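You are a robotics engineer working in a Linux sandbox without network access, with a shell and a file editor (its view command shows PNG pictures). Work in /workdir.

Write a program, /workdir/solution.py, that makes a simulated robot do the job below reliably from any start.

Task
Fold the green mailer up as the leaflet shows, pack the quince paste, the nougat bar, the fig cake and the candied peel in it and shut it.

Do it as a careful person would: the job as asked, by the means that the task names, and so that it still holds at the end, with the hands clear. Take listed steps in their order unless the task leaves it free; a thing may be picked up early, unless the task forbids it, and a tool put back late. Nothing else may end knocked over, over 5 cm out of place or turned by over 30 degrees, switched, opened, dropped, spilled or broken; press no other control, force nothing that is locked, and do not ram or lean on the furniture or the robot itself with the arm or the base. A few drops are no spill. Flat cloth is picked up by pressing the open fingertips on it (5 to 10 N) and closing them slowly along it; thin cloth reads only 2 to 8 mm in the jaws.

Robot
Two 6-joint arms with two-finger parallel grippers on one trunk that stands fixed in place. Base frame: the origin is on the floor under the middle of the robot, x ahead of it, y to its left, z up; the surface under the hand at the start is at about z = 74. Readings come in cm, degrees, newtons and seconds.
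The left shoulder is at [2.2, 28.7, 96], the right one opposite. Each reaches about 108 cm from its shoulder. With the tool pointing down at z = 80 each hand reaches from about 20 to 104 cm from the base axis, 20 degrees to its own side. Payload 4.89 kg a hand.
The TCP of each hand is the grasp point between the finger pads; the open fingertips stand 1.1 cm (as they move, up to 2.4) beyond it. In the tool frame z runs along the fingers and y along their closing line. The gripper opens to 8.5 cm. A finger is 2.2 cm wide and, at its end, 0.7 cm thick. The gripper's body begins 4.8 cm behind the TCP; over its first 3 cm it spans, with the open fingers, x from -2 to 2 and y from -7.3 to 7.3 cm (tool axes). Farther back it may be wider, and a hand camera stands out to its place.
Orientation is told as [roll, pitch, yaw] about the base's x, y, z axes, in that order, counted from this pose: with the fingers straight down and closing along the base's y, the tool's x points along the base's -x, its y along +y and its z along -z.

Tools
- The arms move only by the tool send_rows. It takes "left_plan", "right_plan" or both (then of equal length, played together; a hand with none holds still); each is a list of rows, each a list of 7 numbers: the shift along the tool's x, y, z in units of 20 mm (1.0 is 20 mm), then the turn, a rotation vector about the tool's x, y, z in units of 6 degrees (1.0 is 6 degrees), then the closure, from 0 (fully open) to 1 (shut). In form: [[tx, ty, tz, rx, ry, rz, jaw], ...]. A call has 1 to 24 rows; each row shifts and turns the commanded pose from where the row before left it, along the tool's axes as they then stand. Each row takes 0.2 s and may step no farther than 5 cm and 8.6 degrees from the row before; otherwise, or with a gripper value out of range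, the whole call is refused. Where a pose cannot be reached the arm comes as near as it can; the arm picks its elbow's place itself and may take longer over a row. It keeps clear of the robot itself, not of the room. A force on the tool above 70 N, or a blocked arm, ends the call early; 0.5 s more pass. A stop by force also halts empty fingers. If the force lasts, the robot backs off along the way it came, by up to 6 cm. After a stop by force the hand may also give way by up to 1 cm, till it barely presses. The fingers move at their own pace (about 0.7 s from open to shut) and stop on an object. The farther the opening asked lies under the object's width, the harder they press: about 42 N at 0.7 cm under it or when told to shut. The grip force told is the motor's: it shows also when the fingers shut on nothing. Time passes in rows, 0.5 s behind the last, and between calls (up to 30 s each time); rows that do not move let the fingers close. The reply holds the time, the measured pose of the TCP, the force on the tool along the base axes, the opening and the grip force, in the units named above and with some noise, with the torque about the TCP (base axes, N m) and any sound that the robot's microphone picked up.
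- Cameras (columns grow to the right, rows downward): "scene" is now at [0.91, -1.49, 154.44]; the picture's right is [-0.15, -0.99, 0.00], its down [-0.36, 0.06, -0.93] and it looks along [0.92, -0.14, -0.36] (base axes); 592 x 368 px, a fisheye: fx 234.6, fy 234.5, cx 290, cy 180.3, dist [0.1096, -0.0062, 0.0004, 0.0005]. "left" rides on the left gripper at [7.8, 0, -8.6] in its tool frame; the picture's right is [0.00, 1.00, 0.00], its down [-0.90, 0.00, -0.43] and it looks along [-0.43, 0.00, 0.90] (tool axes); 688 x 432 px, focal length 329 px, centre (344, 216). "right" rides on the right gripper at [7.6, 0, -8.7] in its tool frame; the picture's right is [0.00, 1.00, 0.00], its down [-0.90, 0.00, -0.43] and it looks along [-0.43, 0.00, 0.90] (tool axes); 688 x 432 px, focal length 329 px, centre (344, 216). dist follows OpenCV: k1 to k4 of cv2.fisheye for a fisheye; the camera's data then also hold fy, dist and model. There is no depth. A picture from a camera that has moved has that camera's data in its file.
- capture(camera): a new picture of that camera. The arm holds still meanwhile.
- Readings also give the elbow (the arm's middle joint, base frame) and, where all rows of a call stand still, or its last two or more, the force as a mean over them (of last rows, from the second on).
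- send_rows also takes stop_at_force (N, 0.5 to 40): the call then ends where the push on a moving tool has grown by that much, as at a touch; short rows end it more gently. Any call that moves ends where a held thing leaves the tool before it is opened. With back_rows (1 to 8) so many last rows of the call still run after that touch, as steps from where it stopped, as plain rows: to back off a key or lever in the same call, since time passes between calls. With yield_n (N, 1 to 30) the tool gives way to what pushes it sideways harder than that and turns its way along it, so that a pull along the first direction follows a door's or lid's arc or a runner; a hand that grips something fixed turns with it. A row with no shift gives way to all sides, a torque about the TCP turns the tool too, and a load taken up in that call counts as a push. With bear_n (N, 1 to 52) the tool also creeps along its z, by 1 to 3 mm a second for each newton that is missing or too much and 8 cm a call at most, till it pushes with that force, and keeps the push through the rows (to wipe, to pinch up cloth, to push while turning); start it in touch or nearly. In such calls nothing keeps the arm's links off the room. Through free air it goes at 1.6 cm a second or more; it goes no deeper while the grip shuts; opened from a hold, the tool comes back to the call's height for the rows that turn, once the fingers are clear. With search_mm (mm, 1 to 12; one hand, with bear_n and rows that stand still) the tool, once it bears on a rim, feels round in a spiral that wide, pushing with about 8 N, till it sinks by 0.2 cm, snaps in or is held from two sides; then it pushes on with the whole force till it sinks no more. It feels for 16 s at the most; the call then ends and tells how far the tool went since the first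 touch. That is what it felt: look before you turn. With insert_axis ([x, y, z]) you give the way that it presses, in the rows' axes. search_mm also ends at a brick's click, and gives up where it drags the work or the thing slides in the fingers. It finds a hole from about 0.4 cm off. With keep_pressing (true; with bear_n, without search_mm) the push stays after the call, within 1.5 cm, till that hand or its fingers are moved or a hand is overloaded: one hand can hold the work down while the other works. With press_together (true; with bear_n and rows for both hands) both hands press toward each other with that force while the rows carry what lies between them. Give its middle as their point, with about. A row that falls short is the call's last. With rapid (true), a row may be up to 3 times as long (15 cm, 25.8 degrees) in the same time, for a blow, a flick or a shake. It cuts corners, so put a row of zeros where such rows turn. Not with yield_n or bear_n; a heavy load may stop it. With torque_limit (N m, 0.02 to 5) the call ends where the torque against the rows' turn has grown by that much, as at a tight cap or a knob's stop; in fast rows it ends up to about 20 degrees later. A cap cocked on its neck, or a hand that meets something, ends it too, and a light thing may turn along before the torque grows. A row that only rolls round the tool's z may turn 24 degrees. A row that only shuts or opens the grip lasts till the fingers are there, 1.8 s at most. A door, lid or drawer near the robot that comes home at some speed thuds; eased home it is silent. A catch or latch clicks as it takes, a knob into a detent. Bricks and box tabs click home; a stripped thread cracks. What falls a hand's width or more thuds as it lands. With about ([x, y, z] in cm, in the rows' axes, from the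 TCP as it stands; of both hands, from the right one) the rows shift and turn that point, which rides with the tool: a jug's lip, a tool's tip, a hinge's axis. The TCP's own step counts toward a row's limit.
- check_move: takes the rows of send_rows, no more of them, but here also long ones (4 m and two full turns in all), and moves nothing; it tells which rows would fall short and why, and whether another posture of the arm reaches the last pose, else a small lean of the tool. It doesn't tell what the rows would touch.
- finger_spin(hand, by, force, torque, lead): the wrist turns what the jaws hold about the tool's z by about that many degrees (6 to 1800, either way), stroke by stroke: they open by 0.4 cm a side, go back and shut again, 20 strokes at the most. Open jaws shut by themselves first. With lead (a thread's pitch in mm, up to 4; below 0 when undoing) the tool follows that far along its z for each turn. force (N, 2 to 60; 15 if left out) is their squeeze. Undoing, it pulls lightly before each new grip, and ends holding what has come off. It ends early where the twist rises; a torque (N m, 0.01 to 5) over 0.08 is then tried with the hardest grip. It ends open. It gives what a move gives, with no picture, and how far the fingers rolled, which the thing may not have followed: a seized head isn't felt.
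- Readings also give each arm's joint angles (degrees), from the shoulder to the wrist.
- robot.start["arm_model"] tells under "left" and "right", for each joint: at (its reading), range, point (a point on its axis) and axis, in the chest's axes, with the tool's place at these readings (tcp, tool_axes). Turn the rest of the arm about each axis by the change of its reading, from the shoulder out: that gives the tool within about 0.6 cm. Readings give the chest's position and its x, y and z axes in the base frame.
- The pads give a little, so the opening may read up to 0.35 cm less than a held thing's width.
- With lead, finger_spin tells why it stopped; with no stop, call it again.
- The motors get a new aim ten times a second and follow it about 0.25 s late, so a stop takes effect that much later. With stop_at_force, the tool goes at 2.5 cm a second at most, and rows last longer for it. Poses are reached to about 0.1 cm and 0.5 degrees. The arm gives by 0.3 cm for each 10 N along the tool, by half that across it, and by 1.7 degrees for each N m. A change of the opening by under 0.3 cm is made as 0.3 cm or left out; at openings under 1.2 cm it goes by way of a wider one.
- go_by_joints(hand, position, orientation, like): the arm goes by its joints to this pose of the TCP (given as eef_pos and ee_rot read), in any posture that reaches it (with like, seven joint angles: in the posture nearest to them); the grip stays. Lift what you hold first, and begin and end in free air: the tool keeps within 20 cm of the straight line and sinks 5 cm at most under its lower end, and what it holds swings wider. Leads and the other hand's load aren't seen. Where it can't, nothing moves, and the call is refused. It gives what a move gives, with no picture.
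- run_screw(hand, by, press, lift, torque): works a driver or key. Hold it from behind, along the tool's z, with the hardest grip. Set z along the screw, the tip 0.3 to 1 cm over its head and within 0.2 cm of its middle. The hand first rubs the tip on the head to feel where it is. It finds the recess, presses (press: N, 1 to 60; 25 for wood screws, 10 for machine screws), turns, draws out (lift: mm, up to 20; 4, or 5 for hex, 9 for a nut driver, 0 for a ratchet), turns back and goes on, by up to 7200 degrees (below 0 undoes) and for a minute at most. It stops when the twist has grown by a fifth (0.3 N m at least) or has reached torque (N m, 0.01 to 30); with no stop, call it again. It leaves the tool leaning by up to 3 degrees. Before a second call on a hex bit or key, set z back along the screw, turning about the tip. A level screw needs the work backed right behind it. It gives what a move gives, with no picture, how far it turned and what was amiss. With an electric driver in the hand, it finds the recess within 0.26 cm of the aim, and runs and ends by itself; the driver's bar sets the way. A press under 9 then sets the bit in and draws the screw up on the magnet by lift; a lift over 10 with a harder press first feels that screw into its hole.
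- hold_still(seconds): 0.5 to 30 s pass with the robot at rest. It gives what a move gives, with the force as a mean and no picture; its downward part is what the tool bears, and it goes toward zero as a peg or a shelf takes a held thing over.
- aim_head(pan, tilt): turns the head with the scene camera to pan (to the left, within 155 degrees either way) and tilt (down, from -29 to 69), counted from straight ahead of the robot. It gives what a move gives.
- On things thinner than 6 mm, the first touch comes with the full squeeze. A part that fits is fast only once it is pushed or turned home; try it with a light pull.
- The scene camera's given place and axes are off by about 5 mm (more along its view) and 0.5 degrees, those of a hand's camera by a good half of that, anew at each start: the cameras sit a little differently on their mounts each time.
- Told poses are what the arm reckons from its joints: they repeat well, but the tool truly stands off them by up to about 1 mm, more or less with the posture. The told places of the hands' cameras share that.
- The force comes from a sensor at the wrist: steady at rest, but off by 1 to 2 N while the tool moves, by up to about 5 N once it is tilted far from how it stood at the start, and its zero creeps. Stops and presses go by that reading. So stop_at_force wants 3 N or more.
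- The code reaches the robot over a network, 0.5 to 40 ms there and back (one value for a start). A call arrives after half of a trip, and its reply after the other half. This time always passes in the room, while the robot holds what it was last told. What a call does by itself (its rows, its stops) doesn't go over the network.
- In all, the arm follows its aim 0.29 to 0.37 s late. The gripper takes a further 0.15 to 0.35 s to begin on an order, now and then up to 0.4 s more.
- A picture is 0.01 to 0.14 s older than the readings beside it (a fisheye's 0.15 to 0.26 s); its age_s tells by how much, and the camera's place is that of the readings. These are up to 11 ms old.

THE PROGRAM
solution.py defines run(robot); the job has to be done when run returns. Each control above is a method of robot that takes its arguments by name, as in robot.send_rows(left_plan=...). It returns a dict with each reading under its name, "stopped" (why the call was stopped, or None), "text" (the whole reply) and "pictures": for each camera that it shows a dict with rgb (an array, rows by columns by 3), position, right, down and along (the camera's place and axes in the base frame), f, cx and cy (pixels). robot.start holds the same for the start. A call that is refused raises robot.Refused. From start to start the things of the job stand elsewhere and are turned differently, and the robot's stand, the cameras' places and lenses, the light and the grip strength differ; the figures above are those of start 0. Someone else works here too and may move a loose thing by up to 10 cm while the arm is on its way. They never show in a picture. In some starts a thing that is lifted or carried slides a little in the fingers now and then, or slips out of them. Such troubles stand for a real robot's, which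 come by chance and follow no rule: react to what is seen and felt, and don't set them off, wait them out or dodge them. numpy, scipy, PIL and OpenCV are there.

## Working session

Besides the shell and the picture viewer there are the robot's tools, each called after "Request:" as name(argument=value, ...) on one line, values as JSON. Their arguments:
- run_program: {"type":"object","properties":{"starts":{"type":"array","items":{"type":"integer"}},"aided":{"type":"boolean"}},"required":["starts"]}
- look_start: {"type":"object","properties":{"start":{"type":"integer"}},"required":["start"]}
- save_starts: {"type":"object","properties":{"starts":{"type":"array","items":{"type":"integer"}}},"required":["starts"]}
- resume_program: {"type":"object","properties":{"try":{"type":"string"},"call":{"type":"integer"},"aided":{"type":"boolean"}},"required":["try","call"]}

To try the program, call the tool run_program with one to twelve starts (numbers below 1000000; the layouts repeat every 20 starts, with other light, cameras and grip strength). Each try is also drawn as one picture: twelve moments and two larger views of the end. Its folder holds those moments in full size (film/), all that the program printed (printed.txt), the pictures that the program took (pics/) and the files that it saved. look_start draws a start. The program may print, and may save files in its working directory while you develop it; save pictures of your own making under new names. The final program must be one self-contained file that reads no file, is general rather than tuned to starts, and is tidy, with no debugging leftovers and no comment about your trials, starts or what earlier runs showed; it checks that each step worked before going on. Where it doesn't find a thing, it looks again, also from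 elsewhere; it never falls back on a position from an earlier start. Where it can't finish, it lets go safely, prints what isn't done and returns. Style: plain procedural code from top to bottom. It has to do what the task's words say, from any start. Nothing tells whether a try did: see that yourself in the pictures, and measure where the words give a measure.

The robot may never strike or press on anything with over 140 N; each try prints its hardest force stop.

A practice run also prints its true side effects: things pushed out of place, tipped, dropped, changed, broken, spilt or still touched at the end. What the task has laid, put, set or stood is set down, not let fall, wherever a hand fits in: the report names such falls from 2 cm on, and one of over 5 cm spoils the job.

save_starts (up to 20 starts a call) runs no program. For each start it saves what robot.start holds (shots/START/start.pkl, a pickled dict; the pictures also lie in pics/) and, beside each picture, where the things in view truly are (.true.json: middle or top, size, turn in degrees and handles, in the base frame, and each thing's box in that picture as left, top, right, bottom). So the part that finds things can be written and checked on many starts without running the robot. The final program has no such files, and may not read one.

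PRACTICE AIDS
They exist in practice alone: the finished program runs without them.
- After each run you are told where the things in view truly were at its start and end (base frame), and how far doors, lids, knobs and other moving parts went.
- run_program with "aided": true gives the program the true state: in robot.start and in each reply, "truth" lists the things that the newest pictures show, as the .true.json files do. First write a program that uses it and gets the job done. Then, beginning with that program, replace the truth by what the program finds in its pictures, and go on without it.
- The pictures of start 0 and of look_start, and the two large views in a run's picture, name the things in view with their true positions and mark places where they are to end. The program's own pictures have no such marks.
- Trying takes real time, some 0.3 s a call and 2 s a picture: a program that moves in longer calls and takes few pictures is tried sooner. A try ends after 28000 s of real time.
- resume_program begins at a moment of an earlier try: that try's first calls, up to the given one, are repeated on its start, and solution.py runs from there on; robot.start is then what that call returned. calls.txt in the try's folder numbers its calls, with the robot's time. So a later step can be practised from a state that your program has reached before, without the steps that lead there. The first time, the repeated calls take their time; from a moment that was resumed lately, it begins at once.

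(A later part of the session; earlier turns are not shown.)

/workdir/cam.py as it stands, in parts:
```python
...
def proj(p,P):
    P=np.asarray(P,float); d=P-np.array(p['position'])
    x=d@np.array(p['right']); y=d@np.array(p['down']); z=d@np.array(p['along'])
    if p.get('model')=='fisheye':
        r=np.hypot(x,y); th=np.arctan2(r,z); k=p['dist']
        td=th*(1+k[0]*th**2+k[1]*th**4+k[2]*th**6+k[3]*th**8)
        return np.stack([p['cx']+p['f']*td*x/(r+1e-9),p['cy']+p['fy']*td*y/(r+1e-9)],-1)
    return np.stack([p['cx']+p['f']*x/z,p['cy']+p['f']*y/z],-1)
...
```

View /workdir/pics/a.png

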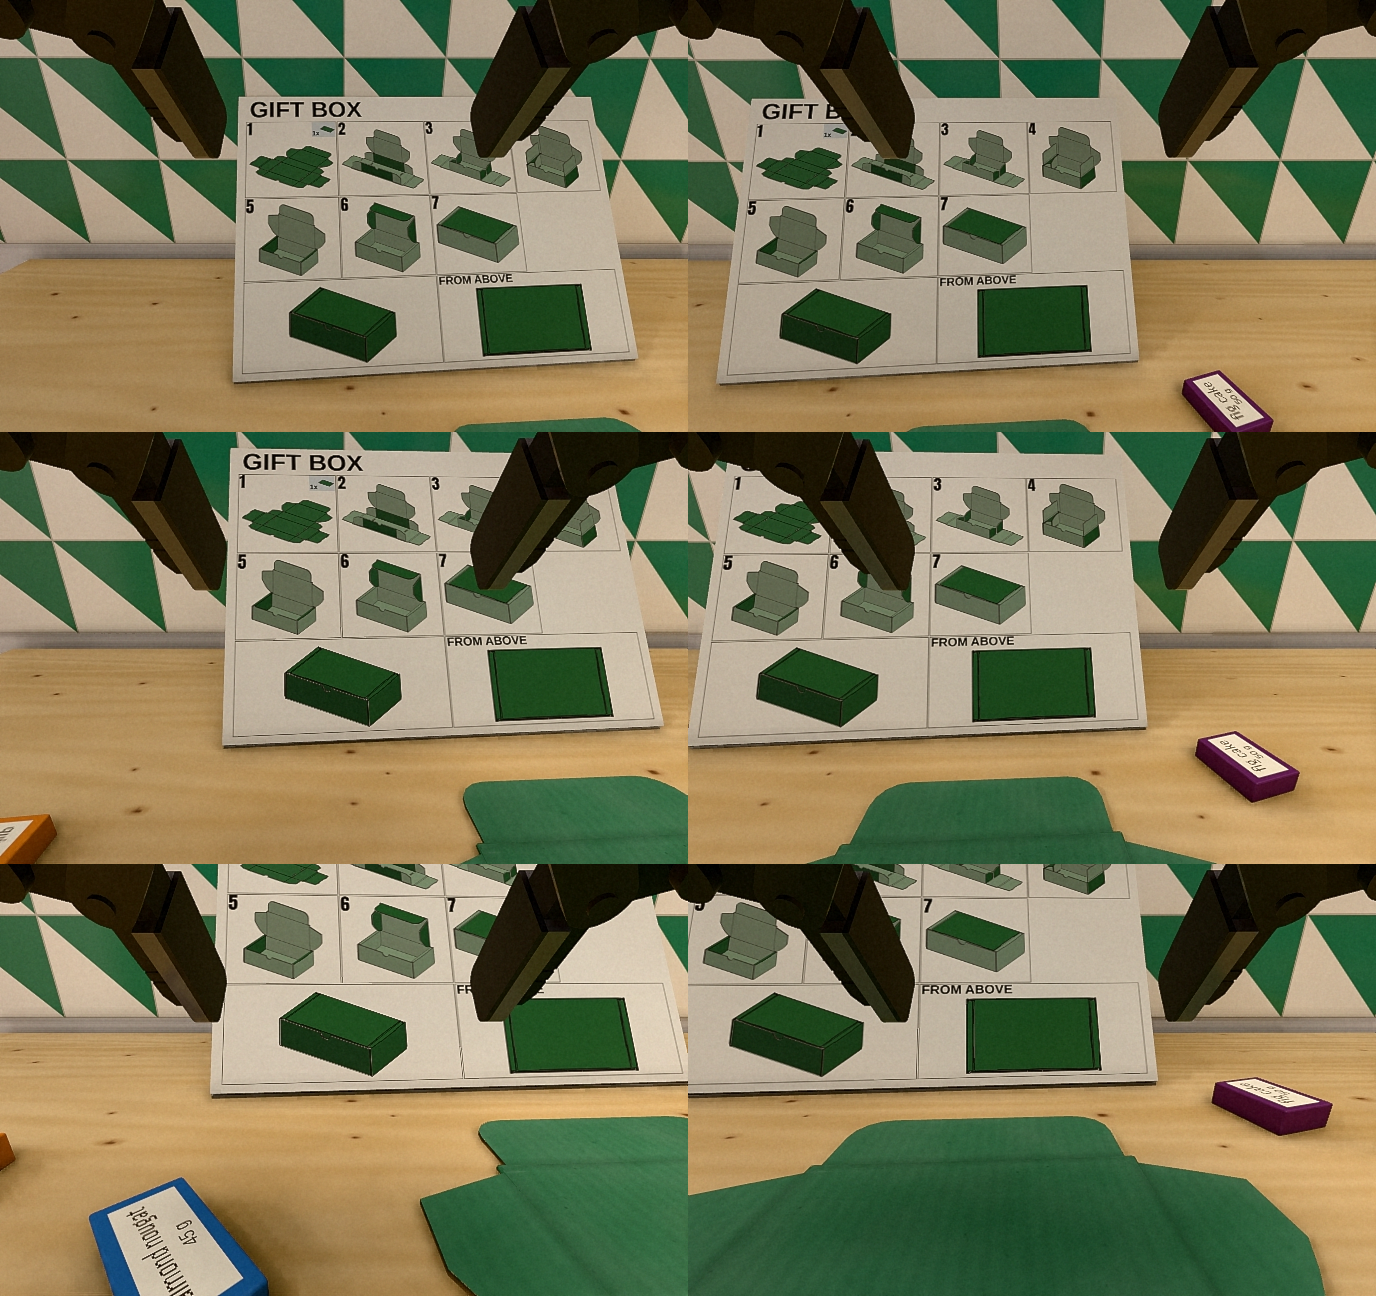

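View /workdir/pics/b.png

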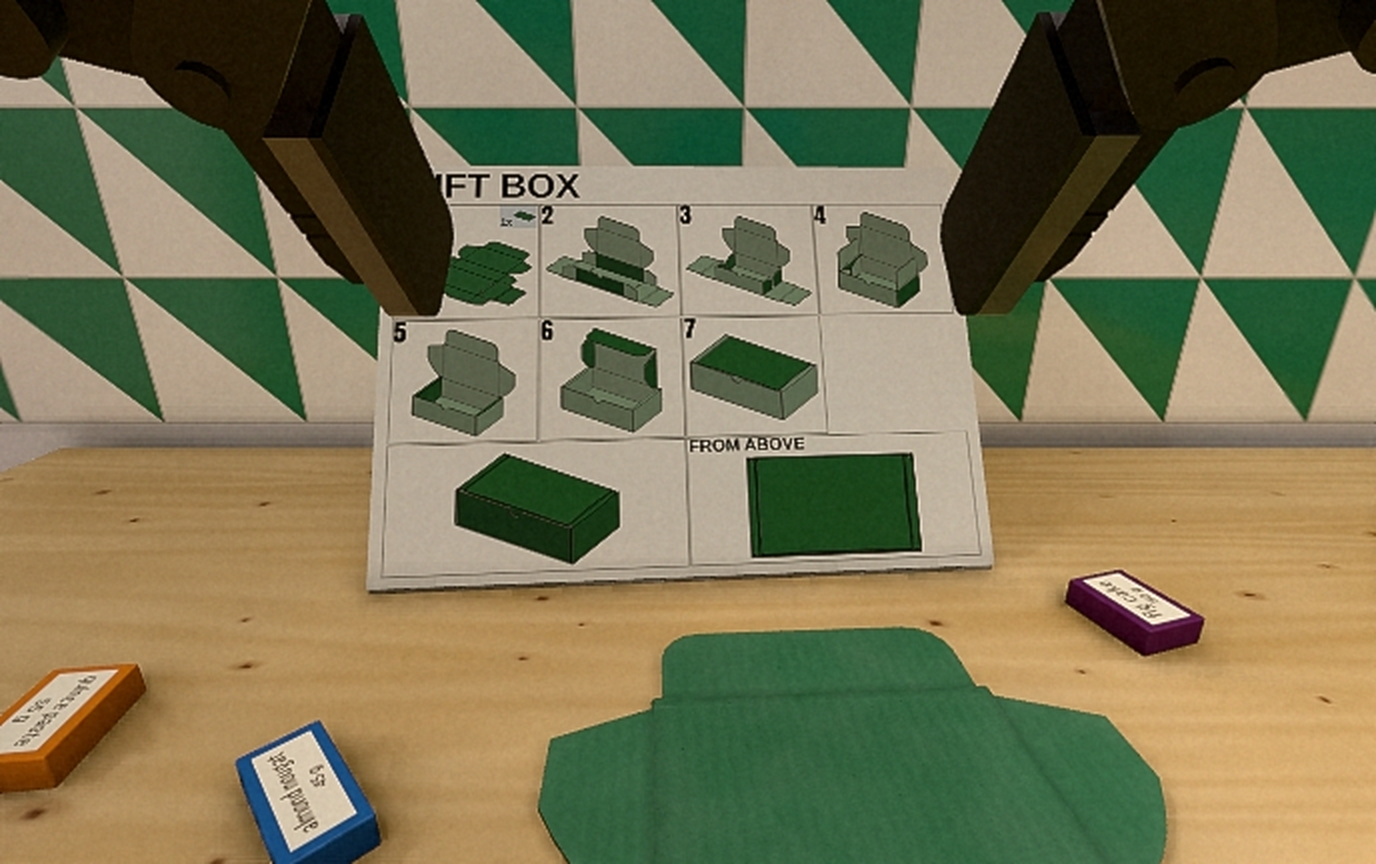

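```bash
cd /workdir; cat >> cam.py <<'E'
import json
from PIL import Image
def load(path):
    p=json.load(open(path.replace('.png','.json'))); p['rgb']=np.array(Image.open(path).convert('RGB')); return p
def boxview(p,c,yaw,u0,u1,v0,v1,s,z=74.15):
    a=np.radians(yaw); eu=np.array([np.cos(a),np.sin(a),0]); ev=np.array([-np.sin(a),np.cos(a),0])
    V,U=np.meshgrid(np.arange(v1,v0,-1/s),np.arange(u0,u1,1/s),indexing='ij')
    P=np.array([c[0],c[1],z])+U[...,None]*eu+V[...,None]*ev
    uv=proj(p,P).astype(np.float32)
    return cv2.remap(p['rgb'],uv[...,0],uv[...,1],cv2.INTER_CUBIC)
E
python3 - <<'E'
from PIL import Image, ImageDraw
import cam,numpy as np
d='runs/002_start4/pics/'
Image.open(d+'008_right.png').rotate(180).crop((50,110,440,290)).resize((1560,720),Image.LANCZOS).save('pics/a.png')
p=cam.load(d+'020_right.png')
s=30
im=Image.fromarray(cam.boxview(p,[54.4,-8.0],-87,-24,24,-13,29,s))
dr=ImageDraw.Draw(im)
for u in range(-24,25,2): dr.line([(u+24)*s,0,(u+24)*s,12],fill='white'); dr.text(((u+24)*s,14),str(u),fill='white')
for v in range(-12,30,2): dr.line([0,(29-v)*s,12,(29-v)*s],fill='white'); dr.text((14,(29-v)*s),str(v),fill='white')
im.save('pics/b.png')
ims=[Image.open(d+f'{n:03d}_right.png').rotate(180) for n in (22,24,26,29)]
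w,h=ims[0].size
M=Image.new('RGB',(w*2,h*2))
for i,im in enumerate(ims): M.paste(im,((i%2)*w,(i//2)*h))
M.save('pics/c.png')
E
```

```text
(no output)
```

View /workdir/pics/a.png

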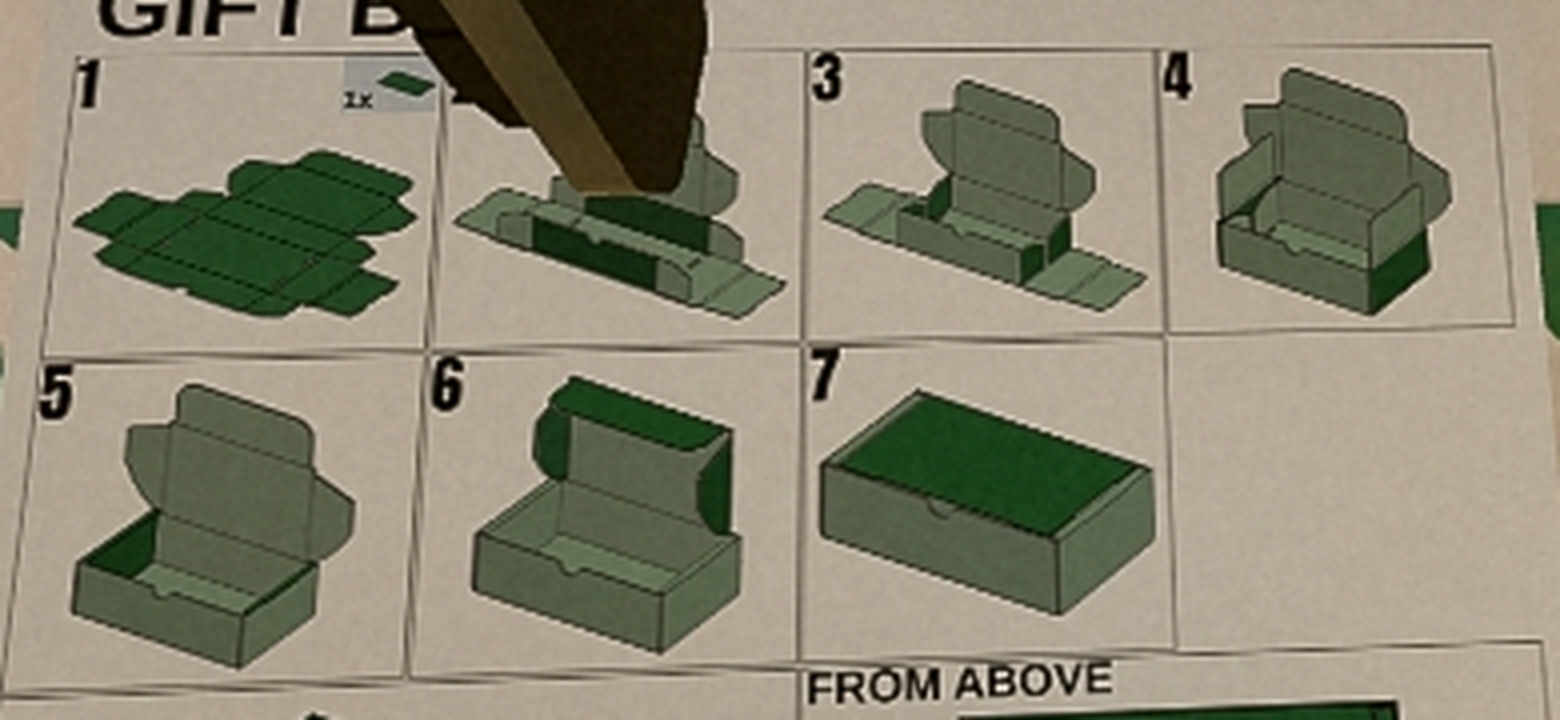

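View /workdir/pics/b.png

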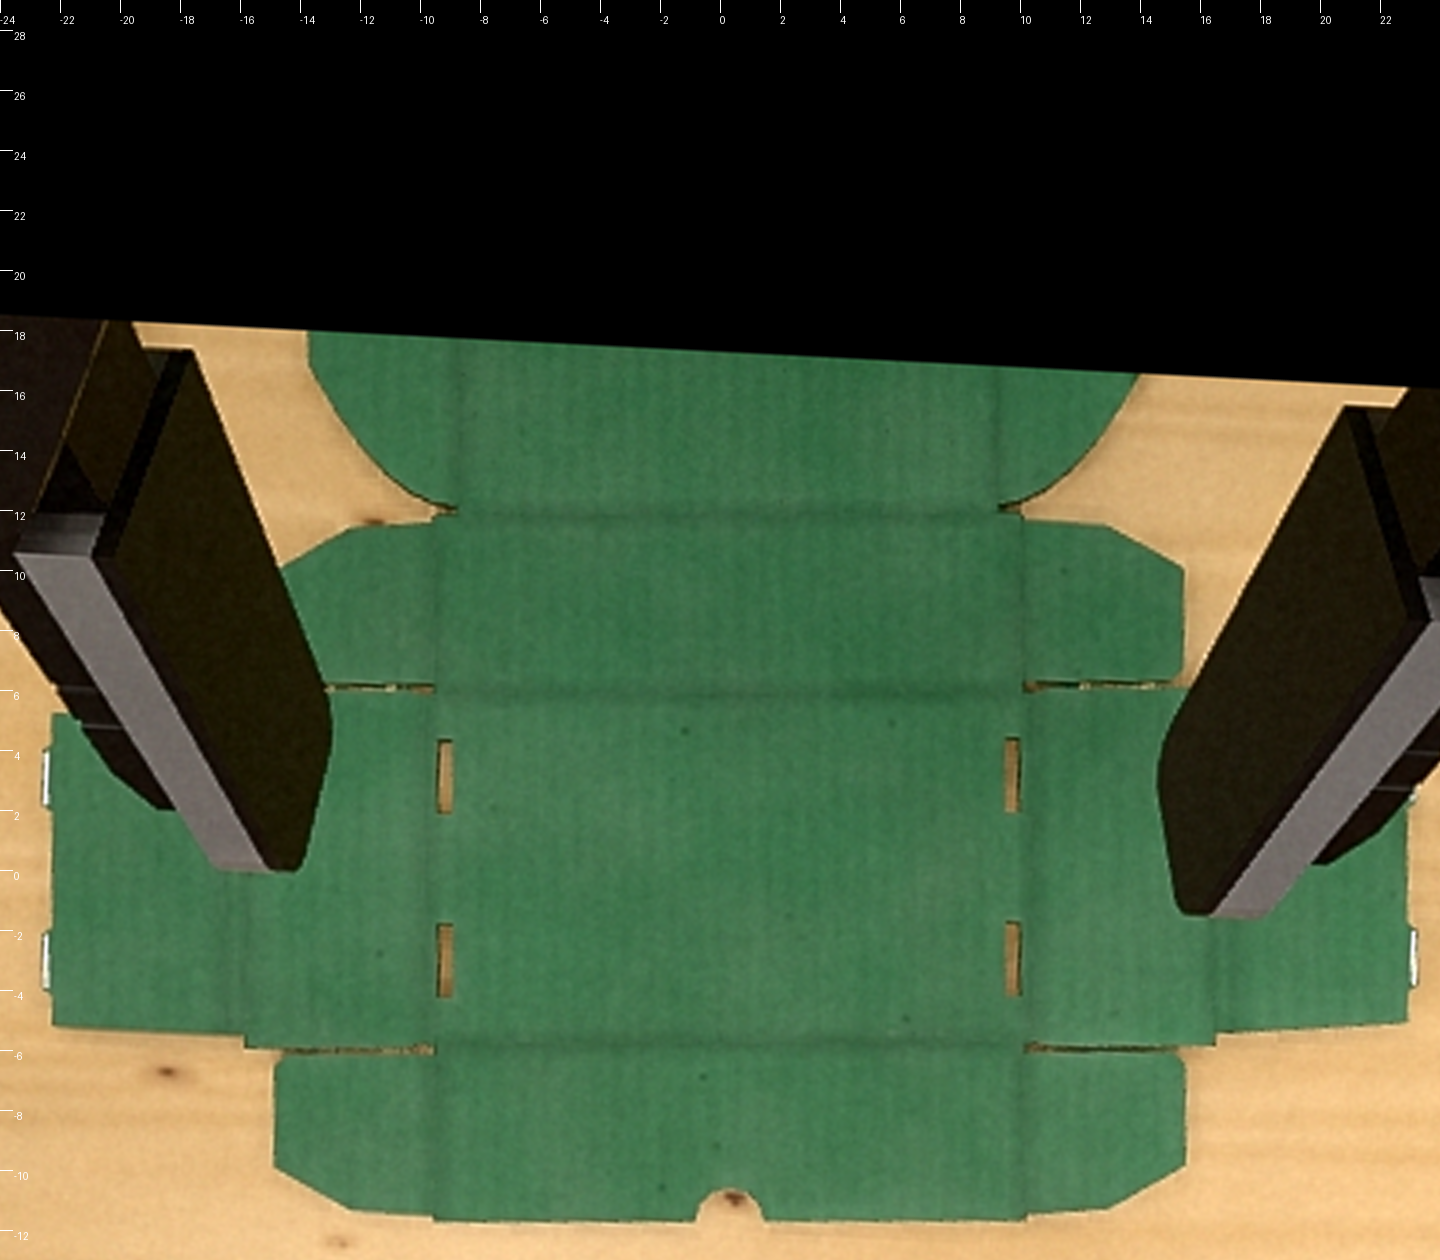

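View /workdir/pics/c.png

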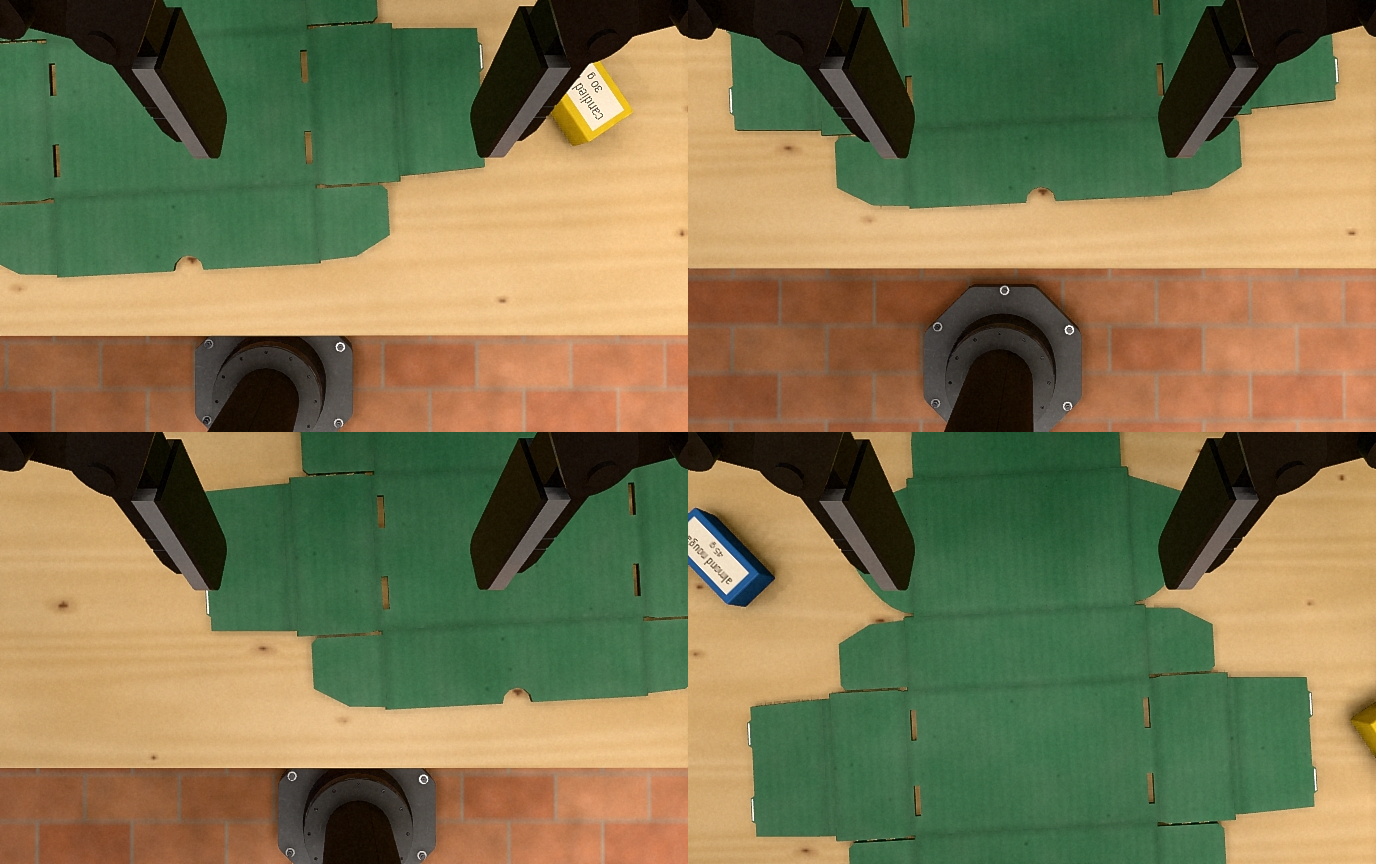

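```bash
cd /workdir; python3 - <<'E'
import json,numpy as np,collections
acc=collections.defaultdict(list)
for s in range(20):
    th={}
    for c in ['scene','left','right']:
        for t in json.load(open(f'shots/{s}/pics/000_{c}.true.json'))['things']:
            th[t['name']]=t
    m=th['green mailer']; c=np.array(m['centre'])
    a=np.radians(m['yaw'])
    if 'green mailer left inner wall' in th and 'green mailer right inner wall' in th:
        d=np.array(th['green mailer right inner wall']['centre'])-np.array(th['green mailer left inner wall']['centre']); a=np.arctan2(d[1],d[0])
    R=np.array([[np.cos(a),np.sin(a),0],[-np.sin(a),np.cos(a),0],[0,0,1]])
    for n,t in th.items():
        if 'pivot' in t:
            acc[n].append(np.r_[R@(np.array(t['centre'])-c),R@(np.array(t['pivot'])-c),R@np.array(t['axis']),R@(np.array(t['handles'][0])-c) if 'handles' in t else [0,0,0],t['shut_open']])
np.set_printoptions(precision=2,suppress=True,linewidth=200)
for n,v in sorted(acc.items()): print(f'{n:32s}',len(v),np.mean(v,0))
E
```

```text
green mailer back wall           6 [ 0.02  8.6   0.   -0.    5.64  0.    1.   -0.    0.    0.    0.    0.   90.    0.  ]
green mailer front wall          13 [-0.01 -8.51  0.    0.01 -5.65  0.   -1.   -0.    0.    0.    0.    0.   90.    0.  ]
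green mailer left back ear       13 [-11.99   8.41   0.    -9.49   8.62   0.     0.     1.     0.   -13.94   8.03   0.    90.     0.  ]
green mailer left front ear      15 [-11.98  -8.42   0.    -9.5   -8.62   0.     0.     1.     0.   -13.95  -8.03   0.    90.     0.  ]
green mailer left inner wall     15 [-19.16   0.     0.   -16.31   0.02   0.     0.     1.     0.   -21.24   0.01   0.    90.     0.  ]
green mailer left lid wing       10 [-10.8   17.05   0.    -8.68  16.81   0.     0.     1.     0.   -12.78  18.23   0.    90.     0.  ]
green mailer left outer wall     16 [-12.74  -0.01   0.    -9.83   0.     0.     0.     1.     0.     0.     0.     0.    90.     0.  ]
green mailer left wall top       16 [-15.99   0.01   0.   -15.64  -0.     0.     0.     1.     0.     0.     0.     0.    90.     0.  ]
green mailer lid                 5 [-0.02 16.93  0.    0.   11.45  0.    1.   -0.    0.    0.    0.    0.   90.    0.  ]
green mailer right back ear      12 [11.99  8.4   0.    9.51  8.61  0.   -0.   -1.    0.   13.96  8.01  0.   90.    0.  ]
green mailer right front ear     16 [11.98 -8.43  0.    9.49 -8.63  0.   -0.   -1.    0.   13.94 -8.04  0.   90.    0.  ]
green mailer right inner wall    16 [19.16 -0.    0.   16.32 -0.    0.   -0.   -1.    0.   21.24 -0.01  0.   90.    0.  ]
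green mailer right lid wing      10 [10.84 17.02  0.    8.73 16.77  0.   -0.   -1.    0.   12.82 18.19  0.   90.    0.  ]
green mailer right outer wall    15 [12.76 -0.02  0.    9.83 -0.01  0.   -0.   -1.    0.    0.    0.    0.   90.    0.  ]
green mailer right wall top      17 [15.99 -0.03  0.   15.63 -0.02  0.   -0.   -1.    0.    0.    0.    0.   90.    0.  ]
green mailer tuck flap           5 [ 0.02 24.99  0.    0.   22.39  0.    1.   -0.    0.    0.03 26.72  0.   90.    0.  ]
```

```bash
cd /workdir; cat > lib0.py <<'E'
import numpy as np, cv2, time, json, pickle
from scipy.spatial.transform import Rotation as Rot, Slerp
np.set_printoptions(precision=2,suppress=True,linewidth=200)
R0=np.diag([-1.,1,-1])
def rpy2R(r): return Rot.from_euler('xyz',r,degrees=True).as_matrix()@R0
def R2rpy(R): return Rot.from_matrix(R@R0).as_euler('xyz',degrees=True)
def rot(ax,deg):
    ax=np.array(ax,float); return Rot.from_rotvec(ax/np.linalg.norm(ax)*np.radians(deg)).as_matrix()
def sind(a): return np.sin(np.radians(a))
def cosd(a): return np.cos(np.radians(a))
U,V,W=np.eye(3)
S={}
def init(robot):
    S['robot']=robot; S['r']=robot.start
    for h in('left','right'):
        S[h]=[np.array(robot.start[h+'_eef_pos'],float),rpy2R(robot.start[h+'_ee_rot']),float(np.clip(1-robot.start[h+'_finger_gap']/8.5,0,1))]
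        if S[h][2]>.97: S[h][2]=1.
def meas(h): return np.array(S['r'][h+'_eef_pos'],float),rpy2R(S['r'][h+'_ee_rot'])
def sync(h): S[h][:2]=meas(h)
def setbox(c,yaw): S['c']=np.array([c[0],c[1],74.]); S['B']=rot(W,yaw)
def B(p): return S['c']+S['B']@np.array(p,float)
def iB(p): return S['B'].T@(np.array(p,float)-S['c'])
def truth():
    return {t['name'].replace('green mailer ',''):t for t in S['r'].get('truth',[])}
def snap(*cams):
    for c in cams or ('scene',): S['r']=S['robot'].capture(camera=c)
def boxtruth():
    t=truth()['green mailer']; setbox(t['centre'],t['yaw'])
def short(n): return ''.join(w[0] for w in n.split()).upper() if n not in('lid',) else n
def show(tag=''):
    r=S['r']; s=f"[{r['clock']:.1f}] {tag}"
    for h in('left','right'):
        p,R=meas(h); s+=f" | {h[0]} tip {iB(p+R[:,2]*tiplen(r[h+'_finger_gap']))} F {S['B'].T@np.array(r[h+'_contact_force'])} g {r[h+'_finger_gap']}"
    if r['stopped']: s+=' STOP '+str(r['stopped'])
    for l in r['text'].split('\n'):
        if 'sound' in l or 'heard' in l or 'click' in l: s+=' '+l
    print(s)
    t=truth()
    if t:
        m=t.get('green mailer',{})
        print('       ',m.get('centre'),m.get('yaw'),m.get('tilt'),' '.join(f"{short(n)}={x['now']:.0f}" for n,x in sorted(t.items()) if 'now' in x))
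def tiplen(gap):
    y=5.5-(8.54-gap)/2
    return 1.1+np.sqrt(5.5**2+3.75**2-y*y)-3.75-1.5*(8.54-gap)/8.54
def frame(z,y):
    z=np.array(z,float); z/=np.linalg.norm(z); y=np.array(y,float); y=y-z*(y@z); y/=np.linalg.norm(y)
    return np.stack([np.cross(y,z),y,z],1)
def tip(p,Rb,j=1.,off=(0,0,2.4)):
    R=S['B']@Rb
    return [B(p)-R@np.array(off,float),R,j]
def go(left=None,right=None,step=4.,ang=8.,hold=0,**kw):
    ways={h:(w if isinstance(w[0],list) else [w]) for h,w in(('left',left),('right',right)) if w is not None}
    m=max(len(w) for w in ways.values())
    rows={h:[] for h in ways}; cur={h:S[h] for h in ways}
    for k in range(m):
        tg={h:w[min(k,len(w)-1)] for h,w in ways.items()}
        n=max(1,*[int(np.ceil(max(np.linalg.norm(tg[h][0]-cur[h][0])/step,np.degrees(Rot.from_matrix(cur[h][1].T@tg[h][1]).magnitude())/ang)-1e-6)) for h in ways])
        for h in ways:
            p,R,_=cur[h]; p1,R1,j=tg[h]; rv=Rot.from_matrix(R.T@R1).as_rotvec()
            for i in range(n):
                Ri=R@Rot.from_rotvec(rv*i/n).as_matrix()
                rows[h].append([float(x) for x in(*(Ri.T@(p1-p)/n/2),*(np.degrees(rv)/n/6),j)])
        cur=tg
    for h in ways: rows[h]+=[[0]*6+[float(cur[h][2])]]*hold
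    N=len(next(iter(rows.values())))
    for i in range(0,N,24):
        r=S['robot'].send_rows(**{h+'_plan':rows[h][i:i+24] for h in ways},**kw); S['r']=r
        if r['stopped']: break
    for h in ways:
        S[h]=list(cur[h])
        if r['stopped']: sync(h)
    return r
def rel(h,d,j=None):
    return [S[h][0]+S['B']@np.array(d,float),S[h][1],S[h][2] if j is None else j]
E
cat > solution.py <<'E'
exec(open('/workdir/lib0.py').read())
def run(robot):
    init(robot); boxtruth()
    D=frame(-W,-U)
    RL=rot(V,-30)@D
    RR=D
    go(left=tip([-5,2,10],RL),right=tip([4,-13,10],RR),hold=3); show('above')
    go(left=tip([-5,2,1.5],RL),right=tip([4,-13,1],RR),hold=3); show('low')
    r=go(right=tip([4,-13,-.5],RR),step=.15,stop_at_force=3); show('table'); print(r['text'])
    go(right=rel('right',[0,0,1]),hold=2); show('up'); sync('right')
    go(right=tip([4,-9,1],RR),hold=3); show('low')
    r=go(right=tip([4,-9,-.5],RR),step=.15,stop_at_force=3); show('card')
    go(right=rel('right',[0,0,1]),hold=2); show('up'); sync('right')
    go(right=tip([4,-13,1],RR),hold=3); show('low')
    r=go(left=tip([-5,2,-.5],RL),step=.15,stop_at_force=8); show('hold'); print(r['text'])
    r=go(right=tip([4,-13,-.5],RR),step=.15,stop_at_force=3); show('table')
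    go(right=rel('right',[0,0,.05]),hold=2); show('up')
    snap('scene','left','right')
    r=go(right=rel('right',[0,2,0]),step=.1,stop_at_force=4); show('edge'); print(r['text'])
    snap('scene','left','right')
    p0=S['right'][0].copy()
    for a in (5,10,20,30,45):
        go(right=[p0+S['B']@np.array([0,5.72*(1-cosd(a))+.05,5.72*sind(a)]),S['right'][1],1.],step=.2); show(f'arc {a}')
    snap('scene','left','right'); show()
E
```

```text
(no output)
```

Request:
run_program(starts=[4], aided=true)

```text
start 4: the program crashed; ended at 35 s after 26 calls; force stops 0; side effects: gift box is still touched; picture: runs/003_start4/film.png
truly, at the start (base frame, cm): green mailer middle [54.4, -8.0, 74.1], turned -87.0 degrees; quince paste middle [74.0, 30.1, 74.9], turned -173.0 degrees; green mailer inside top [54.8, -8.0, 74.3], turned -87.0 degrees; nougat bar middle [69.8, 16.0, 74.8], turned 44.0 degrees; fig cake middle [83.1, -26.7, 74.9], turned 17.0 degrees; candied peel middle [55.7, -36.5, 74.8], turned 34.0 degrees; green mailer left inner wall middle [53.4, 11.1, 74.1], turned to 0.0 degrees (shut 90.0, open 0.0); green mailer left wall top middle [53.5, 7.9, 74.1], turned to 0.0 degrees (shut 90.0, open 0.0); green mailer left outer wall middle [53.7, 4.7, 74.1], turned to -0.0 degrees (shut 90.0, open 0.0); green mailer right inner wall middle [55.4, -27.2, 74.1], turned to 0.0 degrees (shut 90.0, open 0.0); green mailer right wall top middle [55.2, -24.0, 74.1], turned to 0.0 degrees (shut 90.0, open 0.0); green mailer right outer wall middle [55.1, -20.8, 74.1], turned to -0.0 degrees (shut 90.0, open 0.0); green mailer left back ear middle [62.1, 4.4, 74.1], turned to 0.0 degrees (shut 90.0, open 0.0); green mailer left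 front ear middle [45.3, 3.5, 74.1], turned to -0.0 degrees (shut 90.0, open 0.0); green mailer right front ear middle [46.6, -20.4, 74.1], turned to -0.0 degrees (shut 90.0, open 0.0); green mailer right back ear middle [63.4, -19.5, 74.1], turned to 0.0 degrees (shut 90.0, open 0.0)
truly, at the end (base frame, cm): green mailer middle [55.8, -7.8, 74.1], turned -84.0 degrees; quince paste middle [74.0, 30.1, 74.9], turned -173.0 degrees; green mailer inside top [56.2, -7.8, 74.3], turned -84.0 degrees; fig cake middle [83.1, -26.7, 74.9], turned 17.0 degrees; candied peel middle [55.7, -36.5, 74.8], turned 34.0 degrees; green mailer left outer wall middle [54.4, 4.8, 74.2], turned to 0.0 degrees (shut 90.0, open 0.0); green mailer front wall middle [47.3, -8.8, 74.2], turned to 0.0 degrees (shut 90.0, open 0.0); green mailer back wall middle [64.3, -6.9, 74.1], turned to 0.0 degrees (shut 90.0, open 0.0); green mailer left wall top middle [54.0, 8.1, 74.2], turned to -0.0 degrees (shut 90.0, open 0.0); green mailer right front ear middle [48.7, -20.7, 74.2], turned to 0.0 degrees (shut 90.0, open 0.0); green mailer left front ear middle [46.1, 3.2, 74.2], turned to 0.0 degrees (shut 90.0, open 0.0); green mailer left inner wall middle [53.7, 11.2, 74.2], turned to -0.0 degrees (shut 90.0, open 0.0); green mailer right outer wall middle [57.2, -20.5, 74.1], turned to 0.0 degrees (shut 90.0, open 0.0); green mailer lid middle [72.6, -6.0, 74.1], turned to -0.0 degrees (shut 90.0, open 0.0); green mailer right wall top middle [57.5, -23.7, 74.1], turned to -0.0 degrees (shut 90.0, open 0.0); green mailer right back ear middle [65.4, -18.8, 74.2], turned to 0.0 degrees (shut 90.0, open 0.0)
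truly, parts that move: green mailer left inner wall turns from 90 (shut) to 0 (open) degrees: 0 at the start, 0 to 0 on the way, -0 at the end; green mailer left wall top turns from 90 (shut) to 0 (open) degrees: 0 at the start, 0 to 0 on the way, -0 at the end; green mailer left outer wall turns from 90 (shut) to 0 (open) degrees: -0 at the start, -0 to -0 on the way, 0 at the end; green mailer right inner wall turns from 90 (shut) to 0 (open) degrees: 0 at the start, 0 to 0 on the way, 0 at the end; green mailer right wall top turns from 90 (shut) to 0 (open) degrees: 0 at the start, 0 to 0 on the way, -0 at the end; green mailer right outer wall turns from 90 (shut) to 0 (open) degrees: -0 at the start, -0 to -0 on the way, 0 at the end; green mailer left back ear turns from 90 (shut) to 0 (open) degrees: 0 at the start, 0 to 0 on the way, 0 at the end; green mailer left front ear turns from 90 (shut) to 0 (open) degrees: -0 at the start, -0 to -0 on the way, 0 at the end
4 -10.96   0.09] F [ 0.15 -1.01 -0.3 ] g 0.0
        [55.8, -7.8, 74.1] -84.0 0 BW=0 FW=0 LFE=0 LIW=-0 LOW=0 LWT=-0 lid=0 RBE=0 RFE=0 ROW=0 RWT=-0
clock: 26.3
left_eef_pos: [56.13, -1.68, 76.42]
left_ee_rot: [-29.9, -0.1, 3.0]
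left_contact_force: [-0.6, 0.1, 0.8]
left_torque: [0.05, -0.09, 0.1]
left_finger_gap: 0.0
left_finger_force: 27.4
left_joint angles: [19.4, 39.5, 0.0, 109.2, 161.2, 62.6, 25.4]
left_elbow: [31.29, 32.39, 128.8]
right_eef_pos: [43.66, -12.6, 76.48]
right_ee_rot: [-0.2, -0.1, 2.7]
right_contact_force: [-1.0, -0.2, -0.3]
right_torque: [-0.02, -0.05, 0.01]
right_finger_gap: 0.0
right_finger_force: 27.5
right_joint angles: [21.8, 23.5, 0.0, 127.6, 151.1, 90.2, 19.1]
right_elbow: [21.51, -35.11, 135.0]
right joints allow a turn about the tool's z of: [150.0, -190.0]
chest position: [-0.01, 0.0, 96.0]
chest axes: [[1.0, 0.0, 0.0], [0.0, 1.0, 0.0], [0.0, 0.0, 1.0]]
head pan, tilt: [1.6, 47.2]
[27.7] arc 5 | l tip [-5.03  2.05  0.35] F [-0.54 -0.77  0.5 ] g 0.0 | r tip [  4.03 -10.86   0.59] F [-0.34 -0.78 -0.1 ] g 0.0
        [55.8, -7.8, 74.1] -84.0 0 BW=0 FW=0 LFE=0 LIW=-0 LOW=0 lid=0 RBE=0 RFE=0 RIW=-0 ROW=0 RWT=-0
[29.0] arc 10 | l tip [-5.03  2.06  0.35] F [-0.34 -0.68  0.9 ] g 0.0 | r tip [  4.03 -10.93   1.05] F [ 0.18 -0.41 -0.7 ] g 0.0
        [55.8, -7.8, 74.1] -84.0 0 BW=0 FW=0 LFE=0 LIW=-0 LOW=0 lid=0 RBE=0 RFE=0 RIW=-0 ROW=0 RWT=-0
[30.7] arc 20 | l tip [-5.03  2.06  0.35] F [ 0.17 -0.61  0.6 ] g 0.0 | r tip [  4.04 -10.61   1.98] F [-0.52 -0.27 -0.6 ] g 0.0
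        [55.8, -7.8, 74.1] -84.0 0 BW=0 FW=0 LFE=0 LIW=-0 LOW=0 lid=-0 RBE=0 RFE=0 RIW=-0 ROW=0 RWT=-0
[32.5] arc 30 | l tip [-5.03  2.06  0.35] F [-0.24 -0.79  1.2 ] g 0.0 | r tip [  4.03 -10.26   2.92] F [-0.14 -0.79 -0.3 ] g 0.0
        [55.8, -7.8, 74.1] -84.0 0 BW=0 FW=0 LFE=0 LIW=-0 LOW=0 lid=-0 RBE=0 RFE=0 RIW=-0 ROW=0 RWT=-0
[34.8] arc 45 | l tip [-5.03  2.06  0.35] F [-0.23 -0.49  0.6 ] g 0.0 | r tip [ 4.04 -9.31  4.11] F [-0.22 -0.39 -0.4 ] g 0.0
        [55.8, -7.8, 74.1] -84.0 0 BW=0 FW=0 LFE=0 LIW=-0 LOW=0 lid=-0 RBE=0 RFE=0 RIW=0 ROW=0 RWT=-0
Traceback (most recent call last):
  File "solution.py", line 24, in run
    snap('scene','left','right'); show()
                                  ~~~~^^
  File "<string>", line 31, in show
KeyError: 'clock'
```

```bash
cd /workdir; grep -E '^\[|^  ' runs/003_start4/printed.txt | cut -c1-260; grep -vE '^(left|right|chest|head|clock|\[|  )' runs/003_start4/printed.txt
```

```text
[2.7] above | l tip [-5.07  2.   10.  ] F [-0.14 -0.79  0.1 ] g 0.0 | r tip [  4.02 -12.98  10.02] F [ 0.09 -0.2  -0.2 ] g 0.0
        [54.4, -8.0, 74.1] -87.0 0 BW=-0 FW=0 LBE=0 LFE=-0 LIW=0 LLW=0 LOW=-0 LWT=0 RFE=-0 ROW=-0
[4.7] low | l tip [-5.01  2.07  1.46] F [-0.22 -0.39  0.3 ] g 0.0 | r tip [  4.03 -12.99   1.01] F [ 0.17 -0.61 -0.2 ] g 0.0
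        [54.4, -8.0, 74.1] -87.0 0 BW=-0 FW=0 LBE=0 LFE=-0 LIW=0 LLW=0 LOW=-0 LWT=0 RFE=-0 ROW=-0
[7.0] table | l tip [-5.01  2.06  1.47] F [ 0.07 -0.6   0.5 ] g 0.0 | r tip [  4.01 -12.99   0.02] F [-0.13 -0.49  0.6 ] g 0.0 STOP stopped in row 9 (right hand): the force on the tool changed by as much as was asked; the commanded pose now lies on the row's l
        [54.4, -8.0, 74.1] -87.0 0 BW=-0 FW=0 LBE=0 LFE=-0 LIW=0 LLW=0 LOW=-0 LWT=0 RFE=-0 ROW=-0
[8.3] up | l tip [-5.01  2.06  1.47] F [-0.21 -0.19  0.3 ] g 0.0 | r tip [  4.03 -12.97   1.06] F [ 0.08 -0.3  -0.8 ] g 0.0
        [54.4, -8.0, 74.1] -87.0 0 BW=-0 FW=0 LBE=0 LFE=-0 LIW=0 LLW=0 LOW=-0 LWT=0 RFE=-0 ROW=-0
[9.8] low | l tip [-5.02  2.07  1.47] F [ 0.06 -0.8   0.3 ] g 0.0 | r tip [ 4.   -9.01  0.93] F [ 0.16 -0.71 -0.3 ] g 0.0
        [54.4, -8.0, 74.1] -87.0 0 BW=-0 FW=0 LBE=0 LFE=-0 LIW=0 LOW=-0 LWT=0 RFE=-0 ROW=-0 RWT=0
[11.8] card | l tip [-5.01  2.06  1.47] F [ 0.17 -0.51  0.5 ] g 0.0 | r tip [ 3.97 -9.01  0.3 ] F [-0.02 -0.4   0.6 ] g 0.0 STOP stopped in row 7 (right hand): the force on the tool changed by as much as was asked; the commanded pose now lies on the row's line
        [54.4, -8.0, 74.2] -87.0 0 BW=0 FW=-0 LBE=-0 LFE=0 LIW=-0 LOW=-0 LWT=-0 RFE=0 ROW=0 RWT=-0
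[13.1] up | l tip [-5.01  2.06  1.47] F [ 0.07 -0.5   0.4 ] g 0.0 | r tip [ 3.98 -9.06  1.32] F [-0.31 -0.18 -0.9 ] g 0.0
        [54.4, -8.0, 74.2] -87.0 0 BW=0 FW=-0 LBE=-0 LFE=0 LIW=0 LOW=-0 LWT=0 RFE=0 ROW=0 RWT=-0
[14.6] low | l tip [-5.02  2.07  1.47] F [-0.03 -0.5   0.2 ] g 0.0 | r tip [  4.01 -12.95   1.  ] F [ 0.29 -0.12  0.  ] g 0.0
        [54.4, -8.0, 74.2] -87.0 0 BW=0 FW=-0 LBE=-0 LFE=0 LIW=0 LLW=0 LOW=-0 LWT=0 RFE=0 ROW=0
[17.7] hold | l tip [-5.01  2.06  0.33] F [ 0.37 -0.52  2.4 ] g 0.0 | r tip [  4.02 -12.96   1.  ] F [-0.04 -0.8   0.  ] g 0.0 STOP stopped in row 13 (left hand): the force on the tool changed by as much as was asked; the commanded pose now lies on the row's l
        [54.4, -8.0, 74.1] -87.0 0 BW=0 FW=0 LBE=0 LFE=0 LIW=-0 LLW=0 LOW=0 LWT=-0 RFE=0 ROW=0
[20.1] table | l tip [-5.03  2.06  0.35] F [ 0.36 -0.72  1.5 ] g 0.0 | r tip [  4.03 -12.97  -0.01] F [-0.35 -0.98  0.1 ] g 0.0 STOP stopped in row 9 (right hand): the force on the tool changed by as much as was asked; the commanded pose now lies on the row's 
        [54.4, -8.0, 74.1] -87.0 0 BW=0 FW=0 LBE=0 LFE=0 LIW=-0 LLW=0 LOW=0 LWT=-0 RFE=0 ROW=0
[21.4] up | l tip [-5.03  2.06  0.35] F [-0.14 -0.79  1.  ] g 0.0 | r tip [  4.03 -12.97  -0.01] F [-0.05 -0.9   0.6 ] g 0.0
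        [54.4, -8.0, 74.1] -87.0 0 BW=0 FW=0 LBE=0 LFE=0 LIW=-0 LLW=0 LOW=0 LWT=-0 RFE=0 ROW=0
[26.3] edge | l tip [-5.03  2.06  0.35] F [-0.13 -0.59  0.8 ] g 0.0 | r tip [  4.04 -10.96   0.09] F [ 0.15 -1.01 -0.3 ] g 0.0
        [55.8, -7.8, 74.1] -84.0 0 BW=0 FW=0 LFE=0 LIW=-0 LOW=0 LWT=-0 lid=0 RBE=0 RFE=0 ROW=0 RWT=-0
[27.7] arc 5 | l tip [-5.03  2.05  0.35] F [-0.54 -0.77  0.5 ] g 0.0 | r tip [  4.03 -10.86   0.59] F [-0.34 -0.78 -0.1 ] g 0.0
        [55.8, -7.8, 74.1] -84.0 0 BW=0 FW=0 LFE=0 LIW=-0 LOW=0 lid=0 RBE=0 RFE=0 RIW=-0 ROW=0 RWT=-0
[29.0] arc 10 | l tip [-5.03  2.06  0.35] F [-0.34 -0.68  0.9 ] g 0.0 | r tip [  4.03 -10.93   1.05] F [ 0.18 -0.41 -0.7 ] g 0.0
        [55.8, -7.8, 74.1] -84.0 0 BW=0 FW=0 LFE=0 LIW=-0 LOW=0 lid=0 RBE=0 RFE=0 RIW=-0 ROW=0 RWT=-0
[30.7] arc 20 | l tip [-5.03  2.06  0.35] F [ 0.17 -0.61  0.6 ] g 0.0 | r tip [  4.04 -10.61   1.98] F [-0.52 -0.27 -0.6 ] g 0.0
        [55.8, -7.8, 74.1] -84.0 0 BW=0 FW=0 LFE=0 LIW=-0 LOW=0 lid=-0 RBE=0 RFE=0 RIW=-0 ROW=0 RWT=-0
[32.5] arc 30 | l tip [-5.03  2.06  0.35] F [-0.24 -0.79  1.2 ] g 0.0 | r tip [  4.03 -10.26   2.92] F [-0.14 -0.79 -0.3 ] g 0.0
        [55.8, -7.8, 74.1] -84.0 0 BW=0 FW=0 LFE=0 LIW=-0 LOW=0 lid=-0 RBE=0 RFE=0 RIW=-0 ROW=0 RWT=-0
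[34.8] arc 45 | l tip [-5.03  2.06  0.35] F [-0.23 -0.49  0.6 ] g 0.0 | r tip [ 4.04 -9.31  4.11] F [-0.22 -0.39 -0.4 ] g 0.0
        [55.8, -7.8, 74.1] -84.0 0 BW=0 FW=0 LFE=0 LIW=-0 LOW=0 lid=-0 RBE=0 RFE=0 RIW=0 ROW=0 RWT=-0
  File "<frozen runpy>", line 203, in _run_module_as_main
  File "<frozen runpy>", line 88, in _run_code
  File "solution.py", line 24, in run
    snap('scene','left','right'); show()
                                  ~~~~^^
  File "<string>", line 31, in show
stopped in row 9 (right hand): the force on the tool changed by as much as was asked; the commanded pose now lies on the row's line, as far along as the tool got
stopped in row 13 (left hand): the force on the tool changed by as much as was asked; the commanded pose now lies on the row's line, as far along as the tool got
Traceback (most recent call last):
KeyError: 'clock'
```

```bash
cd /workdir; python3 - <<'E'
s=open('lib0.py').read()
s=s.replace("""    for c in cams or ('scene',): S['r']=S['robot'].capture(camera=c)""","""    for c in cams or ('scene',):
        r=S['robot'].capture(camera=c)
        if 'truth' in r: S['r']['truth']=r['truth']
    return r['pictures'][c]""")
s=s.replace("str(r['stopped'])","str(r['stopped'])[:70]")
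open('lib0.py','w').write(s)
E
cat > solution.py <<'E'
exec(open('/workdir/lib0.py').read())
def run(robot):
    init(robot); boxtruth()
    D=frame(-W,-U)
    RL=rot(V,-35)@D
    RR=D
    go(left=tip([-5,2,10],RL),right=tip([4,-13,10],RR),hold=3); show('above')
    go(left=tip([-5,2,1.5],RL),right=tip([4,-13,1],RR),hold=1); show('low')
    r=go(left=tip([-5,2,0.05],RL),right=tip([4,-12.5,.06],RR),step=.3,hold=2); show('hold')
    r=go(right=rel('right',[0,1.5,0]),step=.1,stop_at_force=4); show('edge')
    go(right=rel('right',[0,.08,0]),hold=2); show('push')
    snap('left','right','scene')
    p0=S['right'][0].copy()
    for a in (5,10,20,30,45,60,75,90):
        go(right=[p0+S['B']@np.array([0,5.72*(1-cosd(a))+a*.004,5.72*sind(a)-a*.008]),S['right'][1],1.],step=.2); show(f'arc {a}')
    snap('left','right','scene'); show()
    p1=S['right'][0].copy()
    for dv in (0,1,2,3,4):
        go(right=[p1+S['B']@np.array([0,dv,-dv*.45]),S['right'][1],1.],step=.4,hold=2); show(f'over {dv}')
        go(right=[p1+S['B']@np.array([0,-5.,0]),S['right'][1],1.],step=.6,hold=2); show(f'back')
        go(right=rel('right',[0,0,0]),hold=10); show(f'wait')
        go(right=[p1+S['B']@np.array([0,-6,-3]),S['right'][1],1.],step=.6)
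        go(right=[p1+S['B']@np.array([0,-3,-1]),S['right'][1],1.],step=.6)
    snap('left','right','scene'); show()
E
```

```text
(no output)
```

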